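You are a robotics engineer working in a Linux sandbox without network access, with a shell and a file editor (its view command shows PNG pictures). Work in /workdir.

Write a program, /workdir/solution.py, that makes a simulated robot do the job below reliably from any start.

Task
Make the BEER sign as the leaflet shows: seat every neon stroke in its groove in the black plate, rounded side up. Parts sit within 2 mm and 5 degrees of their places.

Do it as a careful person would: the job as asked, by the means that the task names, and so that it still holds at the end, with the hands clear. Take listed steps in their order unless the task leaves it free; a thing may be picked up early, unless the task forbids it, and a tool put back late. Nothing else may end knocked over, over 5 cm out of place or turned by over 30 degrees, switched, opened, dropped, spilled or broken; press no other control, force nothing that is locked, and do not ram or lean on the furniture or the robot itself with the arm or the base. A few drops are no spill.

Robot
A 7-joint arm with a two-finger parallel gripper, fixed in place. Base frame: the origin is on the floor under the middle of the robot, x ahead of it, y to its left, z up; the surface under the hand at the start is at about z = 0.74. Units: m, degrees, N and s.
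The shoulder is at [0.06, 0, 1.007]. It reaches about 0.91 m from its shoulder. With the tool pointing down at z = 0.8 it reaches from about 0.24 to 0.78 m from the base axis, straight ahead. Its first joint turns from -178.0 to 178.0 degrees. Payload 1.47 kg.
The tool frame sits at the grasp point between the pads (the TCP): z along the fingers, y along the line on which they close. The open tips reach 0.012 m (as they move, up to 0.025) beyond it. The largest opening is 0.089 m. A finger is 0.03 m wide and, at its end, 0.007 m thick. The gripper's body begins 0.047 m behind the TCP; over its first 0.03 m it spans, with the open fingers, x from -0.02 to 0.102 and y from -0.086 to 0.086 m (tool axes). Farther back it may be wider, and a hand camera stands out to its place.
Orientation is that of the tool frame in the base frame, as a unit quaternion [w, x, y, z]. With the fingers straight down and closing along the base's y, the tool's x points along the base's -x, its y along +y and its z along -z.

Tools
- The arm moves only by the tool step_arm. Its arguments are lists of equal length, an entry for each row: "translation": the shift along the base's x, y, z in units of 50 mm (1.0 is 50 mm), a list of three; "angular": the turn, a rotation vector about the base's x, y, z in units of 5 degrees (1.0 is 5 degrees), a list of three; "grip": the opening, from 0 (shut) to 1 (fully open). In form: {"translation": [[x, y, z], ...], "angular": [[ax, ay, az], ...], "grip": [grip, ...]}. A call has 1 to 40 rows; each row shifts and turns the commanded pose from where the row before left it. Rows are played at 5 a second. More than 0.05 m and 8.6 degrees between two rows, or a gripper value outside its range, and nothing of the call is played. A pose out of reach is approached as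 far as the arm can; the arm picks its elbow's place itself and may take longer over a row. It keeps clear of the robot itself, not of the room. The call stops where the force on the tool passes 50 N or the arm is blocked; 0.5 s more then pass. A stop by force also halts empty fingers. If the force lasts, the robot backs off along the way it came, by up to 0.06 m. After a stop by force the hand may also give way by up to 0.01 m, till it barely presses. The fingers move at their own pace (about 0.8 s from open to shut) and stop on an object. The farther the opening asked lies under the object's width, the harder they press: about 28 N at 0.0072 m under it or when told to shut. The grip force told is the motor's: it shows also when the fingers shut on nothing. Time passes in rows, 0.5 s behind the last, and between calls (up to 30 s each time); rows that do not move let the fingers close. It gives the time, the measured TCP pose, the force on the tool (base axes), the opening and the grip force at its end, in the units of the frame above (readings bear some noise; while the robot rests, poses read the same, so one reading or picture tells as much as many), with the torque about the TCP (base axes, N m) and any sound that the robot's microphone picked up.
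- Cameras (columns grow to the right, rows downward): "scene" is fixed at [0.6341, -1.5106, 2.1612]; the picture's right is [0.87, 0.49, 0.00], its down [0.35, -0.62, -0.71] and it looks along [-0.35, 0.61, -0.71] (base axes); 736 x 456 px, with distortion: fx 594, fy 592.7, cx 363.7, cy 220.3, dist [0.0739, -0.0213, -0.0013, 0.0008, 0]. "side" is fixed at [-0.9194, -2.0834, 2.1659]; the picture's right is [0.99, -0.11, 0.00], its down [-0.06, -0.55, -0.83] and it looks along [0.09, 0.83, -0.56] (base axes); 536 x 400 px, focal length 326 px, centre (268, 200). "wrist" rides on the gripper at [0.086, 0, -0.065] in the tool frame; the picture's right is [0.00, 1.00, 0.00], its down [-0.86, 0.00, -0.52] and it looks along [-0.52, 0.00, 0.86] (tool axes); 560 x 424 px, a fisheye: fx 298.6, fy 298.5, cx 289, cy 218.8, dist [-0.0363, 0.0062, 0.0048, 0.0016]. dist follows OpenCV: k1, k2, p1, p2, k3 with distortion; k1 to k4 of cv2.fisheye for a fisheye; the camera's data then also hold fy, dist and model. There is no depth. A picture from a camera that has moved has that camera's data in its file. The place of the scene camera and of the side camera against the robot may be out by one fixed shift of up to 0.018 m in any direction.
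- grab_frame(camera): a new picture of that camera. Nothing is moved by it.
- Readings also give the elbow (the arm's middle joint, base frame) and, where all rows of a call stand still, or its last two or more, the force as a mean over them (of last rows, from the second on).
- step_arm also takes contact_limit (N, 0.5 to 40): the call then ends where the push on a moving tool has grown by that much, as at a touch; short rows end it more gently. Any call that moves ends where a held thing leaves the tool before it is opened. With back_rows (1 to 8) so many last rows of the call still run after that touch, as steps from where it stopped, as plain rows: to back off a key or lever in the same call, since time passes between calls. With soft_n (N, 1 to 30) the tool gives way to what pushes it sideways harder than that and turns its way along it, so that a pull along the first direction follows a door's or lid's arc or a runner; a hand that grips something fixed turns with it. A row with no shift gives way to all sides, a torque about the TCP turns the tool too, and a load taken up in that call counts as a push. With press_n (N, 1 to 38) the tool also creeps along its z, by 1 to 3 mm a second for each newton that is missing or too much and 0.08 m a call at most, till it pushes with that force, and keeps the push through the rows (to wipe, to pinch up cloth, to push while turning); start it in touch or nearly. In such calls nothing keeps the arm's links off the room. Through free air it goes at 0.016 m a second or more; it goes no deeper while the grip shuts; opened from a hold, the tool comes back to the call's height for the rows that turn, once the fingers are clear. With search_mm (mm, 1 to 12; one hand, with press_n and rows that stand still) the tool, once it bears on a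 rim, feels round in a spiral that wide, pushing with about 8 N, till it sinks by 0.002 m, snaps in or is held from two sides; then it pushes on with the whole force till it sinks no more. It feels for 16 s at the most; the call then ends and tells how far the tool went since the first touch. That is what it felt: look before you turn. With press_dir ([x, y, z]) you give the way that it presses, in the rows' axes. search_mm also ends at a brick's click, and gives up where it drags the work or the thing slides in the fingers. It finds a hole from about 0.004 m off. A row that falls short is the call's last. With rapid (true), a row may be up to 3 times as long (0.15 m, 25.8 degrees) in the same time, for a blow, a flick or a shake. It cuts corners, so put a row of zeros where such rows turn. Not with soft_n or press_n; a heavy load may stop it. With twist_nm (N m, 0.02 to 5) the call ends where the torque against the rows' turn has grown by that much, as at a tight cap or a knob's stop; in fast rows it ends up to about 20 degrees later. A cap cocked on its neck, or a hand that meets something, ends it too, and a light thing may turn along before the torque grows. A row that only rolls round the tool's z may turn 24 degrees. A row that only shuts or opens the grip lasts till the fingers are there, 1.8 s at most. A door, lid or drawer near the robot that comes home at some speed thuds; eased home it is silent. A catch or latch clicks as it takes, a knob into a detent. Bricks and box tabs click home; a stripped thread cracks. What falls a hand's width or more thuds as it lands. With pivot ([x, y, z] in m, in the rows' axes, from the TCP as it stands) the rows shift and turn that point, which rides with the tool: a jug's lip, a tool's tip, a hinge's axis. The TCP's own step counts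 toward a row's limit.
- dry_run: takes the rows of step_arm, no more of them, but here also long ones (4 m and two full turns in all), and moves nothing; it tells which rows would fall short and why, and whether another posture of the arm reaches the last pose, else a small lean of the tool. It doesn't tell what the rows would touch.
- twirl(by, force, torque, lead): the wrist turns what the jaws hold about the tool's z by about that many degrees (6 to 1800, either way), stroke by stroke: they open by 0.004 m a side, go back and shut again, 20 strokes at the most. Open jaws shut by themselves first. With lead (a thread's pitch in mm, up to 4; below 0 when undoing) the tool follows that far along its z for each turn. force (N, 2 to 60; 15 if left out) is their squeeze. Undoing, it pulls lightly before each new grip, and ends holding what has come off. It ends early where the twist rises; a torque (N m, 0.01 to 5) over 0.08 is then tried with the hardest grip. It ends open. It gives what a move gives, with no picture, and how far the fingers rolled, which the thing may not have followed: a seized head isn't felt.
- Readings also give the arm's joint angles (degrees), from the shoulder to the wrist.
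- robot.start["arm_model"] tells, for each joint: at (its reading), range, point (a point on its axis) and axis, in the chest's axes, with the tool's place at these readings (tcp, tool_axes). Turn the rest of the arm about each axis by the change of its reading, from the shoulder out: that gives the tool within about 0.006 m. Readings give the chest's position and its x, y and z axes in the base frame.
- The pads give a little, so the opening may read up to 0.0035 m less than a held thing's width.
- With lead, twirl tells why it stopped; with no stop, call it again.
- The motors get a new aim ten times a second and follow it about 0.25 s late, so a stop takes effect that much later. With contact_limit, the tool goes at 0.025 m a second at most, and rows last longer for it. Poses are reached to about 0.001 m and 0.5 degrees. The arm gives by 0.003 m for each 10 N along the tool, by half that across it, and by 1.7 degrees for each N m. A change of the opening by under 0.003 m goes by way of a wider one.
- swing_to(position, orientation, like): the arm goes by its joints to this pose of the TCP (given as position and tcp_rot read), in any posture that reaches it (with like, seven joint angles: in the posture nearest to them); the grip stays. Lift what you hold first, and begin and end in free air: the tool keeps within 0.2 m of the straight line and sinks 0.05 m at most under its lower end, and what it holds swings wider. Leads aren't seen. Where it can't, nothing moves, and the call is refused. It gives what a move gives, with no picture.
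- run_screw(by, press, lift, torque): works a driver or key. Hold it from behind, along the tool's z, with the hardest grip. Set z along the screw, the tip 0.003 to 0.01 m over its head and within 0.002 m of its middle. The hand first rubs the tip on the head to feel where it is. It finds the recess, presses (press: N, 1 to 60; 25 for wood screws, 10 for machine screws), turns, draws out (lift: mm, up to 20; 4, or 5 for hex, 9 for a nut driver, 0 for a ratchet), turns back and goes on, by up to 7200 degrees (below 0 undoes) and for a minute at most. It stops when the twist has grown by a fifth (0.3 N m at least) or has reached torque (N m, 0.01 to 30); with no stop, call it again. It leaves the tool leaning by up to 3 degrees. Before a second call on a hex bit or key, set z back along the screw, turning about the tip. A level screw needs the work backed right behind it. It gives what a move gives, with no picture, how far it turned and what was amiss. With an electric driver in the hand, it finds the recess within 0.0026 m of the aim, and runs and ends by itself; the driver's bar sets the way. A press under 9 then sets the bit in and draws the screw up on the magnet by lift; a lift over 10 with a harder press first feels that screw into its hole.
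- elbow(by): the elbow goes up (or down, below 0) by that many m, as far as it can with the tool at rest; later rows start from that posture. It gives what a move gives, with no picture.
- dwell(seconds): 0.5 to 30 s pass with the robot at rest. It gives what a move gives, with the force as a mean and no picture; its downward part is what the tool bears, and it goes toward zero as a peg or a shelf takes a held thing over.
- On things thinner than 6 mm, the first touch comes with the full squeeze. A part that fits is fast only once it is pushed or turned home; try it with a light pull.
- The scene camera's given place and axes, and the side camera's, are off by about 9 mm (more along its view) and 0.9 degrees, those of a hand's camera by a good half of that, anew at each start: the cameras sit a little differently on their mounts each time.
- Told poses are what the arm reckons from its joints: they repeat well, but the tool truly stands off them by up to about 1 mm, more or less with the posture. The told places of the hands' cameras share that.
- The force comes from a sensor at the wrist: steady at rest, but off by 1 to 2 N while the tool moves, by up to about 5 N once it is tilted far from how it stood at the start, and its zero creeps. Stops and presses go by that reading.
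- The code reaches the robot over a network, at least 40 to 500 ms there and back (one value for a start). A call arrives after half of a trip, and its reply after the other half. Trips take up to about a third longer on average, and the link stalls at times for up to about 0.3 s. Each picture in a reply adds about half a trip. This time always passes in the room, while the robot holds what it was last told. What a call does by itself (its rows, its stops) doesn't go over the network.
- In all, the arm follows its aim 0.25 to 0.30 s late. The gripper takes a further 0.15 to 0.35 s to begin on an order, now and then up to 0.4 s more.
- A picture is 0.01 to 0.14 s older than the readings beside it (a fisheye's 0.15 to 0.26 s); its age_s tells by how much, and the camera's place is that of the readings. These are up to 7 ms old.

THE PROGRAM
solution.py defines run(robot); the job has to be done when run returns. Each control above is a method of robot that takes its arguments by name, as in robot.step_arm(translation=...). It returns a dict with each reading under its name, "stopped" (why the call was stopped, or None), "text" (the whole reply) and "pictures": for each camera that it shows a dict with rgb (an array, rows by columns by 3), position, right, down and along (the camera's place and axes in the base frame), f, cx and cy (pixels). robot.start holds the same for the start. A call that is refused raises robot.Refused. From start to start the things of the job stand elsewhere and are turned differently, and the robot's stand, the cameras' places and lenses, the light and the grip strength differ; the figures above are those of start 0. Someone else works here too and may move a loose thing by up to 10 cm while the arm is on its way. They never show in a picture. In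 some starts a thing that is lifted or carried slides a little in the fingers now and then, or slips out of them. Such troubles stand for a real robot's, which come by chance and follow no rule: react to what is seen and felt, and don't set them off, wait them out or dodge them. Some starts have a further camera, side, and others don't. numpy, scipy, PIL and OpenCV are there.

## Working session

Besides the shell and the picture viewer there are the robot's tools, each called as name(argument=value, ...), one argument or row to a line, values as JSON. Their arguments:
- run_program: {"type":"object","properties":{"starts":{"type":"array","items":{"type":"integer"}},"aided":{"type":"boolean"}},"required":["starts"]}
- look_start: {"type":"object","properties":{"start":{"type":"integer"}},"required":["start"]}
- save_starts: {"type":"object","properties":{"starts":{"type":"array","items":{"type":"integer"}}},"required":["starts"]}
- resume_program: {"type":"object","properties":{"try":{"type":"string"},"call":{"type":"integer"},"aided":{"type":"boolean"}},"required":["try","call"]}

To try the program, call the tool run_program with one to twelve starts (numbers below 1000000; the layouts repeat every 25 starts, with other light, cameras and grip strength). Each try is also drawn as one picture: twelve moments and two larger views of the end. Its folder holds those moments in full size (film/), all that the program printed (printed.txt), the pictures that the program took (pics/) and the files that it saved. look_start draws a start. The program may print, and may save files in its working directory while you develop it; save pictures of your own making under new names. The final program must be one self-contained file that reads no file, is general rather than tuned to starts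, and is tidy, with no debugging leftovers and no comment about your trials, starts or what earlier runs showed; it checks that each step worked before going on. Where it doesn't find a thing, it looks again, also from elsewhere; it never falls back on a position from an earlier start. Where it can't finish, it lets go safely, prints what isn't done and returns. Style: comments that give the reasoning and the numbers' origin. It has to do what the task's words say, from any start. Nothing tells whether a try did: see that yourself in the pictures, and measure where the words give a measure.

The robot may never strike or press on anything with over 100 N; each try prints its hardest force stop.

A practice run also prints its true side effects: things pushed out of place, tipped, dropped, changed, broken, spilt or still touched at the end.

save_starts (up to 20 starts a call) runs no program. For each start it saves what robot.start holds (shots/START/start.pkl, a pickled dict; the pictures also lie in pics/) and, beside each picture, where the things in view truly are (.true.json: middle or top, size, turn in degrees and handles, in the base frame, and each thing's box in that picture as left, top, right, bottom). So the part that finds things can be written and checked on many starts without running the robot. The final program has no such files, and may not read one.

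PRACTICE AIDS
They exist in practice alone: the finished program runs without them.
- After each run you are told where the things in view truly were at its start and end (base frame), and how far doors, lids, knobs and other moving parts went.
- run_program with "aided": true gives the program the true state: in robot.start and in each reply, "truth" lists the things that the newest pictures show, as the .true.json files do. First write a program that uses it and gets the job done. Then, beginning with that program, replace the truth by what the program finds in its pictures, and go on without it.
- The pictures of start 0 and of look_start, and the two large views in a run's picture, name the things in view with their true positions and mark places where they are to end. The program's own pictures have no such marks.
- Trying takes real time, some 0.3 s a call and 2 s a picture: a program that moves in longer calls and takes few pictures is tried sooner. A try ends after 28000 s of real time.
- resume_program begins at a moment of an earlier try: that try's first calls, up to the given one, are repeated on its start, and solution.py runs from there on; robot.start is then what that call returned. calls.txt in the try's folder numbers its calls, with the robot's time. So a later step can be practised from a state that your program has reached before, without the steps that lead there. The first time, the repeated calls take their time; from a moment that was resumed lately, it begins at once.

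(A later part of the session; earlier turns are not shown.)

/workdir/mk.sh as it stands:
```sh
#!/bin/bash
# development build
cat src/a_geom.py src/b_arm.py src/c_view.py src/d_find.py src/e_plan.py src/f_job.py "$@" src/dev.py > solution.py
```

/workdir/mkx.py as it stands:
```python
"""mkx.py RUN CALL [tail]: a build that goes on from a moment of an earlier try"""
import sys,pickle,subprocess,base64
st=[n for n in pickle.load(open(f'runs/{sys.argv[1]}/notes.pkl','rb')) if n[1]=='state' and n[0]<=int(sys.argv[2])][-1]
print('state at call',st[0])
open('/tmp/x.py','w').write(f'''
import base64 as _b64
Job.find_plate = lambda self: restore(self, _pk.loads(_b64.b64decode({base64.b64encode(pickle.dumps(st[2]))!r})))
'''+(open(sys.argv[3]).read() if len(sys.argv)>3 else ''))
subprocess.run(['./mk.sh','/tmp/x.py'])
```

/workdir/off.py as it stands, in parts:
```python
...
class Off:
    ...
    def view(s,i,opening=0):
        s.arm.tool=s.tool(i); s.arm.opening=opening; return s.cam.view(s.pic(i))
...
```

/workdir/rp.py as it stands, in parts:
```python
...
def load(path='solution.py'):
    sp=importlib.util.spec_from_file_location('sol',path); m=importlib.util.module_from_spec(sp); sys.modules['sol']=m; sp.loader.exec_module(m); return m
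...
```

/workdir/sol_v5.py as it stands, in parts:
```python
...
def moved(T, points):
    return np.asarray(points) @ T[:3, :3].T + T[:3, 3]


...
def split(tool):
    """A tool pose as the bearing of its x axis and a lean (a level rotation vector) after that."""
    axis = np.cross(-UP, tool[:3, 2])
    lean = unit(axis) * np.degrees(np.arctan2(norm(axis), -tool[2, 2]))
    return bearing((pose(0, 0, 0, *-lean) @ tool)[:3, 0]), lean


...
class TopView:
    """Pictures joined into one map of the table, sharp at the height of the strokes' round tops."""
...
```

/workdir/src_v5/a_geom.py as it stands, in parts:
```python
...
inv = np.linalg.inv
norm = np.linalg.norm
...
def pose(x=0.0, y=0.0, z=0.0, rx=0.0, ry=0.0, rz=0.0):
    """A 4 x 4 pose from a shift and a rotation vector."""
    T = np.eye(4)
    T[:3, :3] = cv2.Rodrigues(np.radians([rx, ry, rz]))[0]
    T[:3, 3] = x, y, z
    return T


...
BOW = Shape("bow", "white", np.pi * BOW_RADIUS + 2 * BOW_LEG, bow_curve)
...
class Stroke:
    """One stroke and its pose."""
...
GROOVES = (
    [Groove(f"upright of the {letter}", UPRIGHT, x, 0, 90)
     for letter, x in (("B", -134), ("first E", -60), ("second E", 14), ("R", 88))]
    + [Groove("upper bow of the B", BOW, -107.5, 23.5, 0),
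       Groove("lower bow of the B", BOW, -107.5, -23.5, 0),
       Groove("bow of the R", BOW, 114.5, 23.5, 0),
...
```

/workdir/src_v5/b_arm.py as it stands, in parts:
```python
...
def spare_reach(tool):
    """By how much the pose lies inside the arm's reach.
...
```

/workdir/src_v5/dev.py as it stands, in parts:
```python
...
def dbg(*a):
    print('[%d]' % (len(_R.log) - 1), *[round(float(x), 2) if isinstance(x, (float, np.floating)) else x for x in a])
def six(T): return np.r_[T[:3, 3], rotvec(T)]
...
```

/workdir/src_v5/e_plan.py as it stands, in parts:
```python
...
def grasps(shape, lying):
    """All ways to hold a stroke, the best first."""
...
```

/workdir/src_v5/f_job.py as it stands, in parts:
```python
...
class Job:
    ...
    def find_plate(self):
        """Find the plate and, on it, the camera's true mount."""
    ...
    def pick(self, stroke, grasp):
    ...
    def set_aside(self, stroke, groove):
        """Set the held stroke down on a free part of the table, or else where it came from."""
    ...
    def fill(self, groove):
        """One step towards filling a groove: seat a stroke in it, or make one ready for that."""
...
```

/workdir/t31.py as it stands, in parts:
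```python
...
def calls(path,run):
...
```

```bash
cd /workdir; ls runs | tail -1; ./lg 037_start20 | grep -i -m5 -B4 'stop' | cut -c1-300
```

```text
037_start20
[287] found [('bow', 92, 1.03)]
[291] inspect bow [(0.52, 0)]
[291] at [411.52 691.05 747.97] axis [-0.83 -0.55 0] 0.78 0.78 None
[291] survey 11 missing []
Stopped: cap
```

```bash
cd /workdir && ./lg 037_start20 140 300 | cut -c1-220; python3 - <<'E'
import pickle,numpy as np
L=pickle.load(open('runs/037_start20/rec.pkl','rb'))
for i,l in enumerate(L):
    if isinstance(l[2],dict) and 'ft_force' in l[2] and np.linalg.norm(l[2]['ft_force'])>11: print(i,l[0],l[2]['ft_force'],l[1].get('contact_limit'))
E
```

```text
[140] home [0 -0.2 -0] -0.3 [-2 -2 5]
[146] press [-0.38]
[149] press [-0.41]
[149] upper bow of the B takes bow at [267 142 8] cost 1.0 lean [16 -15] w 8.0
[151] look [0.21 0.16 1.05] 0.86 1.0
[154] grip 8.0 8.0 [-0.51 -0.07 0.42 0.06 -0.27 -0.03]
[157] hand [0.2 -0.58 -0.02 -0.05] 0.84 0.5 plate 0.94
[161] rest 0.28 2.8 [-0.04 -0.04 0.04] 0.71 0.67 plate [0.24 0.17 0.03 0] 0.94
[165] push [-0.1 -0.4 -0.4] 1.1 [0 0 -0]
[166] home [0.1 0.1 0.1] 0.2 [-2 -2 7]
[172] press [-0.26]
[175] press [-0.08]
[175] lower bow of the B takes bow at [-421 196 8] cost 13.55 lean [8 -7] w 8.0
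[177] look [-1.38 0.3 -0.08] 0.89 1.0
[180] grip 8.3 8.0 [-0.08 -0.11 -0.44 0.09 0.27 -0.19]
[182] aside [-247.62 56 8]
[185] lower bow of the B takes bow at [-248 56 8] cost 1.0 lean [-12 -18] w 8.0
[187] look [-0.84 1.06 -0.45] 0.87 1.0
[190] grip 8.0 8.0 [-0.76 -0.24 0.1 0.14 0.06 -0.01]
[193] hand [-0.13 -0.52 0.02 0.42] 0.9 0.83 plate 0.93
[197] rest 0.33 3.0 [-0.14 0.28 0.01] 0.74 0.8 plate [-0.33 0.31 0.17 -0.01] 0.93
[200] push [-0.2 0.4 0.4] 4.0 [-2 -1 5]
[201] wiggle [-0.5 0.3 0.2] 1.4 [0 0 -0]
[202] home [-0.2 0.1 0.1] -0.0 [-2 -2 8]
[208] press [-0.04]
[211] press [-0.06]
[211] SETBACK no stroke for it is in sight
[215] plate 0.76 [0.09 0.19 -0.31 0 0 -0]
[217] leaflet 33.97 [30.7 195.45 0 0 0 -1]
[235] found [('bow', 21, 0.35)]
[237] inspect bow [(0.24, 0), (0.22, 0), (0.21, 0)]
[237] survey 11 missing ['bow']
[237] SETBACK no stroke for it is in sight
[241] plate 0.77 [0.14 0.06 -0.12 0 0 0.03]
[243] leaflet 34.14 [28.05 195.24 0 0 0 -1.5]
[257] !! wound up [92.2, -18.2, -90.9, 118.2, -25.8, 48.5, 18.2]
[263] found []
[263] survey 11 missing ['bow']
[263] SETBACK no stroke for it is in sight
[267] plate 0.77 [0.22 0.07 -0.22 0 0 0.01]
[269] leaflet 33.94 [28.05 195.24 0 0 0 -1.5]
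[287] found [('bow', 92, 1.03)]
[291] inspect bow [(0.52, 0)]
[291] at [411.52 691.05 747.97] axis [-0.83 -0.55 0] 0.78 0.78 None
[291] survey 11 missing []
80 step_arm [-3.1, -4.0, 10.0] 14
```

```bash
cd /workdir && cat > x_cap.py <<'E'

def _work(self):
    print(self.robot.start['text'][-200:])
    self.find_plate(); room = self.room
    room.loose = [s for s in room.loose if s.shape is not BOW]
    s = Stroke(BOW, pose(411.5, 691, 740, rz=-146.5) @ pose(*-BOW.middle)); 
    g = min(grasps(BOW, False), key=lambda g: norm(six(inv(self.arm.tool) @ s.pose @ g.tool @ pose(z=-45))))
    dbg('grasp', g.width, six(g.tool), six(inv(self.arm.tool) @ s.pose @ g.tool @ pose(z=-45)), spare_reach(s.pose @ g.tool))
    read = self.arm.read
    def rd(x): read(x); dbg(x['ft_force'], x['joint angles'], x['grip_width'], x['text'][-40:])
    self.arm.read = rd
    self.pick(s, g); s = self.set_aside(s, GROOVES[5]); room.loose.append(s); self.fill(GROOVES[5])
Job.work = _work
E
python3 mkx.py 037_start20 175 x_cap.py
```

```text
state at call 175
```

resume_program(
  try="035_start20",
  call=177,
)

```text
start 20: the program ran to its end; ended at 354 s after 38 calls; force stops 1, the hardest at 50 N; side effects: none; picture: runs/038_start20/film.png
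truly, at the start (base frame, m): white neon upright middle [0.253, 0.545, 0.748], turned 24.0 degrees; white neon upright middle [0.191, 0.483, 0.748], turned -74.0 degrees; white neon upright middle [0.133, 0.578, 0.748], turned 67.0 degrees; white neon upright middle [0.229, 0.643, 0.748], turned -71.0 degrees; white neon bow middle [0.413, 0.692, 0.748], turned -147.0 degrees; white neon bow middle [0.252, 0.747, 0.748], turned -169.0 degrees; white neon bow middle [0.699, 0.223, 0.748], turned 47.0 degrees; short white neon bar middle [0.466, 0.001, 0.748], turned 84.0 degrees; short white neon bar middle [0.509, 0.052, 0.748], turned -160.0 degrees; short white neon bar middle [0.533, 0.003, 0.748], turned -16.0 degrees; short white neon bar middle [0.358, 0.105, 0.748], turned -96.0 degrees; short white neon bar middle [0.692, 0.136, 0.748], turned -134.0 degrees; short white neon bar middle [0.609, 0.001, 0.748], turned 31.0 degrees; white neon leg middle [0.781, 0.225, 0.748], turned -123.0 degrees; long blue neon line middle [0.307, 0.5, 0.748], turned 47.0 degrees; long blue neon line middle [0.564, 0.156, 0.748], turned 44.0 degrees
truly, at the end (base frame, m): white neon upright middle [0.472, 0.249, 0.755], turned 45.0 degrees; white neon upright middle [0.368, 0.354, 0.755], turned -135.0 degrees; white neon upright middle [0.316, 0.406, 0.755], turned 45.0 degrees; white neon upright middle [0.421, 0.301, 0.755], turned -135.0 degrees; white neon bow middle [0.319, 0.37, 0.755], turned -45.0 degrees; white neon bow middle [0.352, 0.403, 0.755], turned -45.0 degrees; short white neon bar middle [0.466, 0.001, 0.748], turned 84.0 degrees; short white neon bar middle [0.509, 0.052, 0.748], turned -160.0 degrees; short white neon bar middle [0.533, 0.003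, 0.748], turned -16.0 degrees; short white neon bar middle [0.692, 0.136, 0.748], turned -134.0 degrees; short white neon bar middle [0.609, 0.001, 0.748], turned 31.0 degrees; white neon leg middle [0.781, 0.225, 0.748], turned -123.0 degrees; long blue neon line middle [0.307, 0.5, 0.748], turned 47.0 degrees; long blue neon line middle [0.564, 0.156, 0.748], turned 44.0 degrees; orange neon arc middle [0.037, 0.65, 0.748], turned 76.0 degrees; orange neon arc middle [0.787, 0.041, 0.748], turned -179.0 degrees
```

```bash
cd /workdir; grep -v '^$' runs/038_start20/printed.txt | cut -c1-200 | head -70
```

```text
joints allow a turn about the tool's z of: [150.0, -230.0]
chest position: [-0.0001, 0.0001, 1.007]
chest axes: [[1.0, 0.0, 0.0], [0.0, 1.0, 0.0], [0.0, 0.0, 1.0]]
stops so far: 1, the hardest at 50 N
[0] grasp 43.0 [  -3.32   -0.     29.51   -0.   -156.     -0.  ] [-0.96 -0.51 -0.34 -0.15 -0.03  0.11] 24.79
   [1] stops so far: 1, the hardest at 50 N
[1] [0.0, -0.2, 0.1] [69.2, 57.1, -5.1, 63.9, -13.6, 39.7, 42.5] 0.05 0]]
stops so far: 1, the hardest at 50 N
[2]  look [-0.37 -0.02 -0.61] 0.9 1.0
   [3] stops so far: 1, the hardest at 50 N
[3] [-0.1, 0.1, -0.1] [68.0, 64.4, -4.9, 54.4, -12.8, 41.8, 41.6] 0.05 0]]
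stops so far: 1, the hardest at 50 N
   [4] stops so far: 1, the hardest at 50 N
[4] [0.0, 0.1, 0.1] [68.1, 66.2, -5.3, 54.2, -13.0, 40.2, 42.7] 0.05 0]]
stops so far: 1, the hardest at 50 N
   [5] stops so far: 1, the hardest at 50 N
[5] [0.0, 0.0, 0.0] [68.1, 66.3, -5.3, 54.2, -13.0, 40.2, 42.7] 0.04 0]]
stops so far: 1, the hardest at 50 N
[5]  grip 42.9 43.0 [-0.5   0.65  1.11 -0.02 -0.04  0.24]
   [6] stops so far: 1, the hardest at 50 N
[6] [0.0, 0.0, -0.4] [68.0, 63.2, -5.0, 54.6, -12.8, 42.8, 41.9] 0.04 0]]
stops so far: 1, the hardest at 50 N
   [7] stops so far: 1, the hardest at 50 N
[7] [1.1, -0.1, 0.0] [19.6, 36.6, 45.6, 117.1, -7.7, 25.3, -59.4] 0.04 0]]
stops so far: 1, the hardest at 50 N
[7]  aside [-247.62   56.      8.  ]
   [8] stops so far: 1, the hardest at 50 N
[8] [1.1, -0.9, 1.6] [22.1, 40.3, 42.5, 116.8, -9.7, 21.8, -59.2] 0.04 row's line, as far along as the tool got
   [9] stops so far: 1, the hardest at 50 N
[9] [1.2, -0.4, 0.5] [22.1, 40.3, 42.5, 116.8, -9.7, 21.9, -59.2] 0.05 0]]
stops so far: 1, the hardest at 50 N
   [10] stops so far: 1, the hardest at 50 N
[10] [0.7, 0.0, -0.2] [19.6, 36.8, 45.6, 117.1, -8.0, 25.1, -59.2] 0.05 0]]
stops so far: 1, the hardest at 50 N
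[10] lower bow of the B takes bow at [-248.   56.    8.] cost 1.0 lean [-18. -12.] w 8.0
   [11] stops so far: 1, the hardest at 50 N
[11] [-0.3, 0.0, 0.1] [84.3, 42.1, -9.5, 81.8, -9.5, 72.1, 137.2] 0.02 0]]
stops so far: 1, the hardest at 50 N
[12]  look [ 0.46 -0.12  0.25] 0.88 1.0
   [13] stops so far: 1, the hardest at 50 N
[13] [-0.1, 0.2, -0.1] [84.0, 41.7, -10.0, 87.1, -10.4, 67.2, 137.7] 0.02 0]]
stops so far: 1, the hardest at 50 N
   [14] stops so far: 1, the hardest at 50 N
[14] [-0.2, 0.1, 0.0] [83.8, 43.3, -9.9, 87.4, -10.4, 65.2, 138.1] 0.02 0]]
stops so far: 1, the hardest at 50 N
   [15] stops so far: 1, the hardest at 50 N
[15] [-0.1, 0.2, 0.3] [83.8, 43.3, -9.9, 87.4, -10.3, 65.2, 138.1] 0.01 0]]
stops so far: 1, the hardest at 50 N
[15]  grip 8.0 8.0 [-0.32 -0.2   0.71  0.05  0.14 -0.01]
   [16] stops so far: 1, the hardest at 50 N
[16] [0.0, 0.0, -0.2] [84.0, 40.3, -10.1, 86.9, -10.5, 68.6, 137.4] 0.01 0]]
stops so far: 1, the hardest at 50 N
   [17] stops so far: 1, the hardest at 50 N
[17] [-0.3, 0.1, 0.0] [79.7, 15.0, -14.2, 128.3, -23.1, 47.4, 127.7] 0.01 0]]
stops so far: 1, the hardest at 50 N
[18]  hand [-0.13 -0.53  0.01  0.15] 0.88 0.83 plate 0.92
   [19] stops so far: 1, the hardest at 50 N
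[19] [-0.1, 0.5, -0.1] [79.4, 13.6, -14.5, 130.4, -23.9, 46.6, 127.8] 0.01 0]]
stops so far: 1, the hardest at 50 N
   [20] stops so far: 1, the hardest at 50 N
[20] [-1.7, -2.5, 8.3] [79.2, 16.3, -14.4, 130.6, -24.3, 43.9, 129.5] 0.01 0]]
stops so far: 1, the hardest at 50 N
   [21] stops so far: 1, the hardest at 50 N
[21] [-0.5, -0.4, 3.2] [79.2, 16.2, -14.4, 130.7, -24.3, 43.8, 129.6] 0.01 0]]
stops so far: 1, the hardest at 50 N
[22]  rest 0.22 3.2 [-0.21  0.29  0.09] 0.75 1.0 plate [-0.31  0.21  0.14 -0.01] 0.93
   [23] stops so far: 1, the hardest at 50 N
[23] [-0.2, 0.2, 0.1] [79.2, 15.9, -14.4, 130.6, -24.3, 44.1, 129.4] 0.01 0]]
stops so far: 1, the hardest at 50 N
   [24] stops so far: 1, the hardest at 50 N
```

```bash
cd /workdir && cat > t44.py <<'E'
from off import *
S=load('sol_v5.py')
for r in ('035_start20','037_start20'):
    L=[l.split() for l in open(f'runs/{r}/calls.txt') if l[0].isdigit()]
    t=0; out=''
    for l in L[:182]:
        out+= ('\n%s: '%l[0] if l[3]=='grab_frame' and int(l[0])>44 else '| ' if l[3]=='grab_frame' else '%.1f%s '%(float(l[1])-t,'s'*(l[3]=='swing_to'))); t=float(l[1])
    print(out); print()
L=pickle.load(open('runs/037_start20/rec.pkl','rb'))
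O=Off(S,'035_start20')
for i,l in enumerate(L[:47]):
    if l[0]=='grab_frame':
        x=L[i-1][2]; print(i,S.moved(S.inv(O.room.table),1000*np.array(x['position'])).round(),x['joint angles'],x['elbow'])
E
python3 t44.py
```

```text
3.5s 2.7 | 2.4 | 4.2 | 2.2 | 7.7 | 2.2 | 3.0 | 2.5 1.9 1.1 1.9 1.7 0.9 4.1 | 2.2 | 2.9 | 2.4 | 2.6 | 3.2 1.5s 2.4 | 2.4 | 2.4 | 2.4 | 2.5 | 2.2 
45: 13.8 
47: 1.0 2.5 1.3 1.6 3.7 
53: 1.1 1.9 1.3 
57: 1.0 1.8 1.1 1.1 1.1 1.1 1.3 1.3 1.3 1.1 1.3 1.5 2.3 1.0 1.7 2.5 0.9 3.2 
76: 1.1 2.9 1.3 1.5 3.5 
82: 1.1 1.9 1.3 
86: 1.1 1.7 1.1 1.3 1.3 1.3 1.3 1.3 1.6 2.4 1.0 1.7 2.5 0.9 3.1 
102: 1.1 2.5 1.6 1.5 5.1 
108: 1.1 1.9 1.1 
112: 1.1 1.7 1.1 1.3 1.3 1.4 1.3 1.2 1.6 2.5 0.9 1.7 2.3 0.9 2.8 
128: 1.0 2.6 1.3 1.5 4.9 
134: 1.1 1.9 1.1 
138: 1.1 1.8 1.3 1.3 1.4 1.3 1.3 1.6 2.4 1.0 1.7 2.3 1.1 2.1 
153: 1.2 2.5 1.5 1.5 5.2 
159: 1.2 1.9 1.3 
163: 1.1 1.5 1.3 1.3 1.3 1.4 1.3 2.1 2.0 0.9 1.5 2.5 0.9 5.4 
178: 1.0 2.8 1.3 1.6 

3.5s 2.7 | 2.2s 2.6 | 2.3 | 4.2 | 2.2 | 7.6 | 2.2 | 3.0 | 2.5 1.9 1.1 2.0 1.7 0.9 4.1 | 2.2 | 2.9 | 2.4 | 2.6 | 3.0 1.5s 2.4 | 2.4 | 2.4 | 2.4 | 2.4 
46: 2.2 
48: 11.6 
50: 1.2 2.5 1.3 1.5 3.7 
56: 1.1 1.9 1.3 
60: 1.2 1.7 1.3 1.3 1.3 1.1 1.3 1.5 2.3 1.0 1.7 2.1 1.0 3.1 
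75: 1.0 2.5 1.6 1.5 3.3 
81: 1.1 1.9 1.3 
85: 1.1 1.7 1.1 1.1 1.2 1.3 1.3 1.3 1.5 1.3 1.5 2.3 1.0 1.7 2.3 0.9 3.1 
103: 1.1 2.6 1.5 1.5 5.1 
109: 1.1 1.9 1.1 
113: 1.0 1.8 1.3 1.3 1.3 1.3 1.3 1.5 2.4 0.9 1.7 2.5 0.9 2.8 
128: 1.8 2.7 2.1 1.5 4.9 
134: 1.0 2.0 1.1 
138: 1.1 1.7 1.3 3.6 1.1 1.3 1.3 1.3 1.5 2.5 0.9 1.7 2.4 1.1 2.1 
154: 1.2 2.5 1.5 1.5 5.1 
160: 1.1 1.9 1.3 
164: 1.1 1.7 1.1 1.3 1.3 1.3 1.3 1.3 2.1 2.3 0.9 1.5 2.2 1.1 2.9 
180: 1.8 3.3 

78 78
cal 0.8679678530424799 [409.11 312.1  751.87]
leaflet 32.51312 [ 28.1  197.24   0.  ]
3 [ -3. -56. 217.] [39.6, -25.8, 2.4, 152.9, 1.6, 28.1, -1.1] [-0.0031, -0.0498, 1.2938]
5 [  2. -61.  87.] [38.1, 1.7, 3.0, 140.8, -0.1, 37.3, 0.1] [0.1071, 0.04, 1.2979]
7 [-45.  -1. 137.] [52.4, 11.1, 5.3, 120.1, -29.3, 59.9, 124.0] [0.1222, 0.088, 1.285]
9 [-36.  14.  77.] [41.2, 15.0, 5.1, 125.1, -2.2, 39.9, 116.8] [0.152, 0.0871, 1.276]
11 [ 57.  -7. 138.] [4.5, 11.9, 21.3, 119.9, 23.4, 58.1, -119.5] [0.1671, 0.027, 1.2841]
13 [50. 10. 78.] [16.9, 15.9, 19.4, 124.9, -8.3, 40.1, -109.0] [0.1771, 0.054, 1.275]
15 [ -2.   1. 163.] [31.5, 10.9, 16.9, 114.1, -16.6, 65.6, -44.4] [0.141, 0.068, 1.285]
23 [ -3. -66. 227.] [6.7, -27.5, 32.7, 143.5, 20.9, 46.8, -15.8] [-0.039, 0.0169, 1.287]
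25 [ -2. 104. 234.] [2.3, 11.8, 43.0, 109.6, -11.2, 47.0, 7.6] [0.156, 0.04, 1.286]
27 [-218.  137.  235.] [24.7, 27.7, 46.9, 92.6, -25.5, 54.6, 15.5] [0.197, 0.105, 1.25]
29 [-432.  145.  235.] [58.9, 51.6, 41.8, 52.6, -34.9, 70.4, 13.1] [0.161, 0.2358, 1.1591]
31 [-418. -125.  236.] [18.5, -3.3, 74.5, 121.2, 4.8, 44.8, -3.2] [0.0412, 0.047, 1.2999]
35 [-207. -139.  235.] [58.0, -31.0, 14.5, 148.0, 11.2, 47.7, -8.4] [-0.008, -0.084, 1.2839]
37 [  -4. -176.  235.] [38.7, -51.1, 1.7, 160.1, 1.7, 55.8, -1.4] [-0.0931, -0.121, 1.232]
39 [ 203. -135.  235.] [19.6, -23.7, -8.7, 143.3, -5.1, 45.0, 4.0] [-0.0031, -0.031, 1.2959]
41 [ 419. -121.  235.] [11.3, 8.1, -19.2, 111.0, 3.6, 46.5, -2.6] [0.1521, 0.0011, 1.29]
43 [408. 115. 220.] [15.4, 35.1, -9.6, 78.7, 8.2, 41.9, -4.5] [0.265, 0.0478, 1.2169]
45 [217. 138. 235.] [29.3, 24.6, -7.5, 88.0, 3.9, 52.4, -2.3] [0.211, 0.0772, 1.2521]
```

```bash
cd /workdir && cat > solution.py <<'E'
def run(robot):
    print(robot.start["stopped"], [l for l in robot.start["text"].split("\n") if l[:3] not in ("che", "wri", "tcp", "elb")])
E
```

```text
(no output)
```

resume_program(
  try="035_start20",
  call=78,
)

```text
start 20: the program ran to its end; ended at 134 s after 0 calls; force stops 0; side effects: none; picture: runs/039_start20/film.png
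truly, at the start (base frame, m): white neon upright middle [0.253, 0.545, 0.748], turned 24.0 degrees; white neon upright middle [0.191, 0.483, 0.748], turned -74.0 degrees; white neon upright middle [0.133, 0.578, 0.748], turned 67.0 degrees; white neon upright middle [0.229, 0.643, 0.748], turned -71.0 degrees; white neon bow middle [0.413, 0.692, 0.748], turned -147.0 degrees; white neon bow middle [0.252, 0.747, 0.748], turned -169.0 degrees; white neon bow middle [0.699, 0.223, 0.748], turned 47.0 degrees; short white neon bar middle [0.466, 0.001, 0.748], turned 84.0 degrees; short white neon bar middle [0.509, 0.052, 0.748], turned -160.0 degrees; short white neon bar middle [0.533, 0.003, 0.748], turned -16.0 degrees; short white neon bar middle [0.358, 0.105, 0.748], turned -96.0 degrees; short white neon bar middle [0.692, 0.136, 0.748], turned -134.0 degrees; short white neon bar middle [0.609, 0.001, 0.748], turned 31.0 degrees; white neon leg middle [0.781, 0.225, 0.748], turned -123.0 degrees; long blue neon line middle [0.307, 0.5, 0.748], turned 47.0 degrees; long blue neon line middle [0.564, 0.156, 0.748], turned 44.0 degrees
truly, at the end (base frame, m): white neon upright middle [0.253, 0.545, 0.748], turned 24.0 degrees; white neon upright middle [0.191, 0.483, 0.748], turned -74.0 degrees; white neon upright middle [0.316, 0.406, 0.755], turned 45.0 degrees; white neon upright middle [0.229, 0.643, 0.748], turned -71.0 degrees; white neon bow middle [0.413, 0.692, 0.748], turned -147.0 degrees; white neon bow middle [0.252, 0.747, 0.748], turned -169.0 degrees; white neon bow middle [0.699, 0.223, 0.748], turned 47.0 degrees; short white neon bar middle [0.466, 0.001, 0.748], turned 84.0 degrees; short white neon bar middle [0.509, 0.052, 0.748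], turned -160.0 degrees; short white neon bar middle [0.533, 0.003, 0.748], turned -16.0 degrees; short white neon bar middle [0.692, 0.136, 0.748], turned -134.0 degrees; short white neon bar middle [0.609, 0.001, 0.748], turned 31.0 degrees; white neon leg middle [0.781, 0.225, 0.748], turned -123.0 degrees; long blue neon line middle [0.307, 0.5, 0.748], turned 47.0 degrees; long blue neon line middle [0.564, 0.156, 0.748], turned 44.0 degrees; orange neon arc middle [0.037, 0.65, 0.748], turned 76.0 degrees
None ['t: 133.7', 'position: [0.1905, 0.4827, 0.7707]', 'ft_force: [-0.2, -0.2, 0.0]', 'grip_width: 0.0166', 'grasp_force: 0.0', 'joint angles: [53.2, 25.3, 21.8, 121.4, -15.6, 35.9, -20.8]', "joints allow a turn about the tool's z of: [240.0, -180.0]"]
```

resume_program(
  try="035_start20",
  call=158,
)

```text
start 20: the program ran to its end; ended at 258 s after 0 calls; force stops 0; side effects: beer bow2 is still touched; picture: runs/040_start20/film.png
truly, at the start (base frame, m): white neon upright middle [0.253, 0.545, 0.748], turned 24.0 degrees; white neon upright middle [0.191, 0.483, 0.748], turned -74.0 degrees; white neon upright middle [0.133, 0.578, 0.748], turned 67.0 degrees; white neon upright middle [0.229, 0.643, 0.748], turned -71.0 degrees; white neon bow middle [0.413, 0.692, 0.748], turned -147.0 degrees; white neon bow middle [0.252, 0.747, 0.748], turned -169.0 degrees; white neon bow middle [0.699, 0.223, 0.748], turned 47.0 degrees; short white neon bar middle [0.466, 0.001, 0.748], turned 84.0 degrees; short white neon bar middle [0.509, 0.052, 0.748], turned -160.0 degrees; short white neon bar middle [0.533, 0.003, 0.748], turned -16.0 degrees; short white neon bar middle [0.358, 0.105, 0.748], turned -96.0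 degrees; short white neon bar middle [0.692, 0.136, 0.748], turned -134.0 degrees; short white neon bar middle [0.609, 0.001, 0.748], turned 31.0 degrees; white neon leg middle [0.781, 0.225, 0.748], turned -123.0 degrees; long blue neon line middle [0.307, 0.5, 0.748], turned 47.0 degrees; long blue neon line middle [0.564, 0.156, 0.748], turned 44.0 degrees
truly, at the end (base frame, m): white neon upright middle [0.472, 0.249, 0.755], turned 45.0 degrees; white neon upright middle [0.368, 0.354, 0.755], turned -135.0 degrees; white neon upright middle [0.316, 0.406, 0.755], turned 45.0 degrees; white neon upright middle [0.421, 0.301, 0.755], turned -135.0 degrees; white neon bow middle [0.413, 0.692, 0.748], turned -147.0 degrees; white neon bow middle [0.351, 0.402, 0.778], turned -45.0 degrees; short white neon bar middle [0.466, 0.001, 0.748], turned 84.0 degrees; short white neon bar middle [0.509, 0.052, 0.748], turned -160.0 degrees; short white neon bar middle [0.533, 0.003, 0.748], turned -16.0 degrees; short white neon bar middle [0.358, 0.105, 0.748], turned -96.0 degrees; short white neon bar middle [0.692, 0.136, 0.748], turned -134.0 degrees; short white neon bar middle [0.609, 0.001, 0.748], turned 31.0 degrees; white neon leg middle [0.781, 0.225, 0.748], turned -123.0 degrees; long blue neon line middle [0.307, 0.5, 0.748], turned 47.0 degrees; long blue neon line middle [0.564, 0.156, 0.748], turned 44.0 degrees; orange neon arc middle [0.037, 0.65, 0.748], turned 76.0 degrees
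None ['t: 257.7', 'position: [0.3517, 0.4256, 0.8055]', 'ft_force: [0.3, 0.1, 0.1]', 'mean force: [-0.16, -0.08, -0.06]', 'grip_width: 0.008', 'grasp_force: 27.6', 'joint angles: [88.4, 29.2, -27.6, 111.0, -10.7, 50.3, 115.0]', "joints allow a turn about the tool's z of: [100.0, -310.0]"]
```

```bash
cd /workdir && python3 - <<'E'
import pickle
L=pickle.load(open('runs/038_start20/rec.pkl','rb')); print(L[0][2]['stopped'],L[0][2]['text'])
for i,l in enumerate(L):
    if l[1].get('contact_limit') in (14,12,8): print(i,l[2]['stopped'],'||',l[2]['text'].split('\n')[-3:])
E
```

```text
None t: 286.9
position: [0.4023, 0.6843, 0.8107]
tcp_rot: [-0.061, 0.936, 0.283, 0.199]
ft_force: [0.4, 0.2, 0.3]
mean force: [0.61, 0.55, 0.12]
wrist_torque: [-0.08, 0.07, -0.04]
grip_width: 0.0518
grasp_force: 0.1
joint angles: [69.0, 57.3, -5.1, 63.5, -13.5, 39.8, 42.3]
elbow: [0.1627, 0.2552, 1.1209]
joints allow a turn about the tool's z of: [150.0, -230.0]
chest position: [-0.0001, 0.0001, 1.007]
chest axes: [[1.0, 0.0, 0.0], [0.0, 1.0, 0.0], [0.0, 0.0, 1.0]]
stops so far: 1, the hardest at 50 N
20 None || ['chest position: [-0.0002, 0.0, 1.007]', 'chest axes: [[1.0, 0.0, 0.0001], [0.0, 1.0, 0.0002], [-0.0001, -0.0002, 1.0]]', 'stops so far: 1, the hardest at 50 N']
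29 None || ['chest position: [-0.0002, 0.0, 1.007]', 'chest axes: [[1.0, 0.0, 0.0001], [0.0, 1.0, 0.0001], [-0.0001, -0.0001, 1.0]]', 'stops so far: 1, the hardest at 50 N']
34 stopped in row 9: the force on the tool changed by as much as was asked; the commanded pose now lies on the row's line, as far along as the tool got || ['chest axes: [[1.0, 0.0, 0.0], [0.0, 1.0, 0.0], [0.0, 0.0, 1.0]]', 'stops so far: 1, the hardest at 50 N', "stopped in row 9: the force on the tool changed by as much as was asked; the commanded pose now lies on the row's line, as far along as the tool got"]
37 stopped in row 9: the force on the tool changed by as much as was asked; the commanded pose now lies on the row's line, as far along as the tool got || ['chest axes: [[1.0, 0.0, 0.0], [0.0, 1.0, 0.0], [0.0, 0.0, 1.0]]', 'stops so far: 1, the hardest at 50 N', "stopped in row 9: the force on the tool changed by as much as was asked; the commanded pose now lies on the row's line, as far along as the tool got"]
```

resume_program(
  try="035_start20",
  call=172,
)

```text
start 20: the program ran to its end; ended at 276 s after 0 calls; force stops 1, the hardest at 50 N; side effects: none; picture: runs/041_start20/film.png
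truly, at the start (base frame, m): white neon upright middle [0.253, 0.545, 0.748], turned 24.0 degrees; white neon upright middle [0.191, 0.483, 0.748], turned -74.0 degrees; white neon upright middle [0.133, 0.578, 0.748], turned 67.0 degrees; white neon upright middle [0.229, 0.643, 0.748], turned -71.0 degrees; white neon bow middle [0.413, 0.692, 0.748], turned -147.0 degrees; white neon bow middle [0.252, 0.747, 0.748], turned -169.0 degrees; white neon bow middle [0.699, 0.223, 0.748], turned 47.0 degrees; short white neon bar middle [0.466, 0.001, 0.748], turned 84.0 degrees; short white neon bar middle [0.509, 0.052, 0.748], turned -160.0 degrees; short white neon bar middle [0.533, 0.003, 0.748], turned -16.0 degrees; short white neon bar middle [0.358, 0.105, 0.748], turned -96.0 degrees; short white neon bar middle [0.692, 0.136, 0.748], turned -134.0 degrees; short white neon bar middle [0.609, 0.001, 0.748], turned 31.0 degrees; white neon leg middle [0.781, 0.225, 0.748], turned -123.0 degrees; long blue neon line middle [0.307, 0.5, 0.748], turned 47.0 degrees; long blue neon line middle [0.564, 0.156, 0.748], turned 44.0 degrees
truly, at the end (base frame, m): white neon upright middle [0.472, 0.249, 0.755], turned 45.0 degrees; white neon upright middle [0.368, 0.354, 0.755], turned -135.0 degrees; white neon upright middle [0.316, 0.406, 0.755], turned 45.0 degrees; white neon upright middle [0.421, 0.301, 0.755], turned -135.0 degrees; white neon bow middle [0.413, 0.692, 0.748], turned -147.0 degrees; white neon bow middle [0.352, 0.403, 0.755], turned -45.0 degrees; short white neon bar middle [0.466, 0.001, 0.748], turned 84.0 degrees; short white neon bar middle [0.509, 0.052, 0.748], turned -160.0 degrees; short white neon bar middle [0.533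, 0.003, 0.748], turned -16.0 degrees; short white neon bar middle [0.692, 0.136, 0.748], turned -134.0 degrees; short white neon bar middle [0.609, 0.001, 0.748], turned 31.0 degrees; white neon leg middle [0.781, 0.225, 0.748], turned -123.0 degrees; long blue neon line middle [0.307, 0.5, 0.748], turned 47.0 degrees; long blue neon line middle [0.564, 0.156, 0.748], turned 44.0 degrees; orange neon arc middle [0.037, 0.65, 0.748], turned 76.0 degrees; orange neon arc middle [0.787, 0.041, 0.748], turned -179.0 degrees
stopped in row 7: the force on the tool passed its limit at 50 N (the readings are from after the stop); the commanded pose is now the measured one ['t: 275.7', 'position: [0.3353, 0.3952, 0.7871]', 'ft_force: [0.4, -0.3, 0.5]', 'grip_width: 0.0016', 'grasp_force: 1.5', 'joint angles: [73.4, 19.6, -18.2, 125.9, 10.0, 35.6, 92.5]', "joints allow a turn about the tool's z of: [120.0, -310.0]", 'stops so far: 1, the hardest at 50 N', 'stopped in row 7: the force on the tool passed its limit at 50 N (the readings are from after the stop); the commanded pose is now the measured one']
```

```bash
cd /workdir && cat > t46.py <<'E'
from off import *
S=load('sol_v5.py')
runs=sorted(glob.glob('runs/03[45]_*'))+sorted(glob.glob('runs/032_*'))
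out=[]
for r in runs:
    O=Off(S,r[5:]); ids=O.ids[7:18]
    top=S.TopView([O.view(i) for i in ids],O.room); out.append((r,top.rgb.astype(np.float16),O.room.leaflet,O.room.table))
    bright=100*np.log(top.rgb.max(2)+25); bh=cv2.morphologyEx(bright,cv2.MORPH_BLACKHAT,np.ones((71,71),np.uint8))
    s=''
    for reel in top.reels:
        x,y=(S.moved(S.inv(top.frame),reel)[:2]+top.HALF+[0,20]).astype(int)
        s+=f' {S.moved(S.inv(O.room.table),reel)[:2].round()} v{top.rgb[y,x].max():.0f} bh{bh[y,x]:.0f};'
    print('##',r[5:],s,flush=True)
E
python3 t46.py | grep '##'
```

```text
## 034_start200  [-441.  344.] v67 bh108; [441. 356.] v63 bh104;
## 034_start201  [-445.  346.] v62 bh108; [438. 353.] v64 bh95;
## 034_start202  [-446.  347.] v68 bh113; [437. 353.] v68 bh103;
## 034_start203  [-444.  349.] v70 bh111; [438. 351.] v66 bh104;
## 034_start204  [-448.  350.] v67 bh106; [440. 356.] v68 bh102;
## 034_start205  [-446.  345.] v71 bh110; [437. 353.] v71 bh97;
## 034_start206  [-447.  351.] v64 bh111; [441. 357.] v66 bh105;
## 034_start207  [-447.  350.] v68 bh112; [439. 357.] v64 bh109;
## 034_start209  [-444.  348.] v69 bh109; [438. 351.] v68 bh99;
## 034_start212  [-448.  349.] v67 bh108; [436. 350.] v66 bh98;
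## 035_start15  [-445.  348.] v68 bh108; [438. 353.] v70 bh97;
## 035_start16  [-446.  343.] v65 bh110; [437. 355.] v62 bh99;
## 035_start17  [-446.  346.] v67 bh109; [437. 353.] v68 bh104;
## 035_start18  [-444.  349.] v65 bh111; [439. 350.] v67 bh96;
## 035_start19  [-302.  270.] v118 bh65; [-445.  346.] v68 bh107; [437. 352.] v67 bh101;
## 035_start20  [-444.  347.] v69 bh105; [441. 354.] v66 bh106;
## 035_start21  [-448.  350.] v65 bh114; [438. 352.] v70 bh100;
## 035_start22  [-447.  341.] v74 bh103; [435. 355.] v73 bh83;
## 035_start23  [-447.  343.] v74 bh102; [437. 353.] v70 bh97;
## 035_start24  [-447.  350.] v70 bh106; [440. 357.] v70 bh99;
## 032_start103  [-446.  345.] v70 bh108; [437. 353.] v73 bh101;
## 032_start105  [-446.  347.] v69 bh104; [438. 353.] v67 bh101;
## 032_start106  [-448.  349.] v63 bh116; [439. 357.] v65 bh109;
## 032_start107  [-448.  349.] v67 bh116; [440. 358.] v64 bh100;
## 032_start108  [-445.  345.] v68 bh109; [437. 353.] v69 bh92;
## 032_start109  [-445.  346.] v67 bh107; [437. 352.] v70 bh91;
## 032_start110  [-440.  346.] v64 bh105; [442. 356.] v63 bh98;
## 032_start111  [-445.  345.] v68 bh108; [440. 356.] v64 bh109;
## 032_start113  [-449.  348.] v64 bh113; [437. 354.] v68 bh100;
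## 032_start114  [-445.  346.] v66 bh108; [437. 353.] v70 bh103;
```

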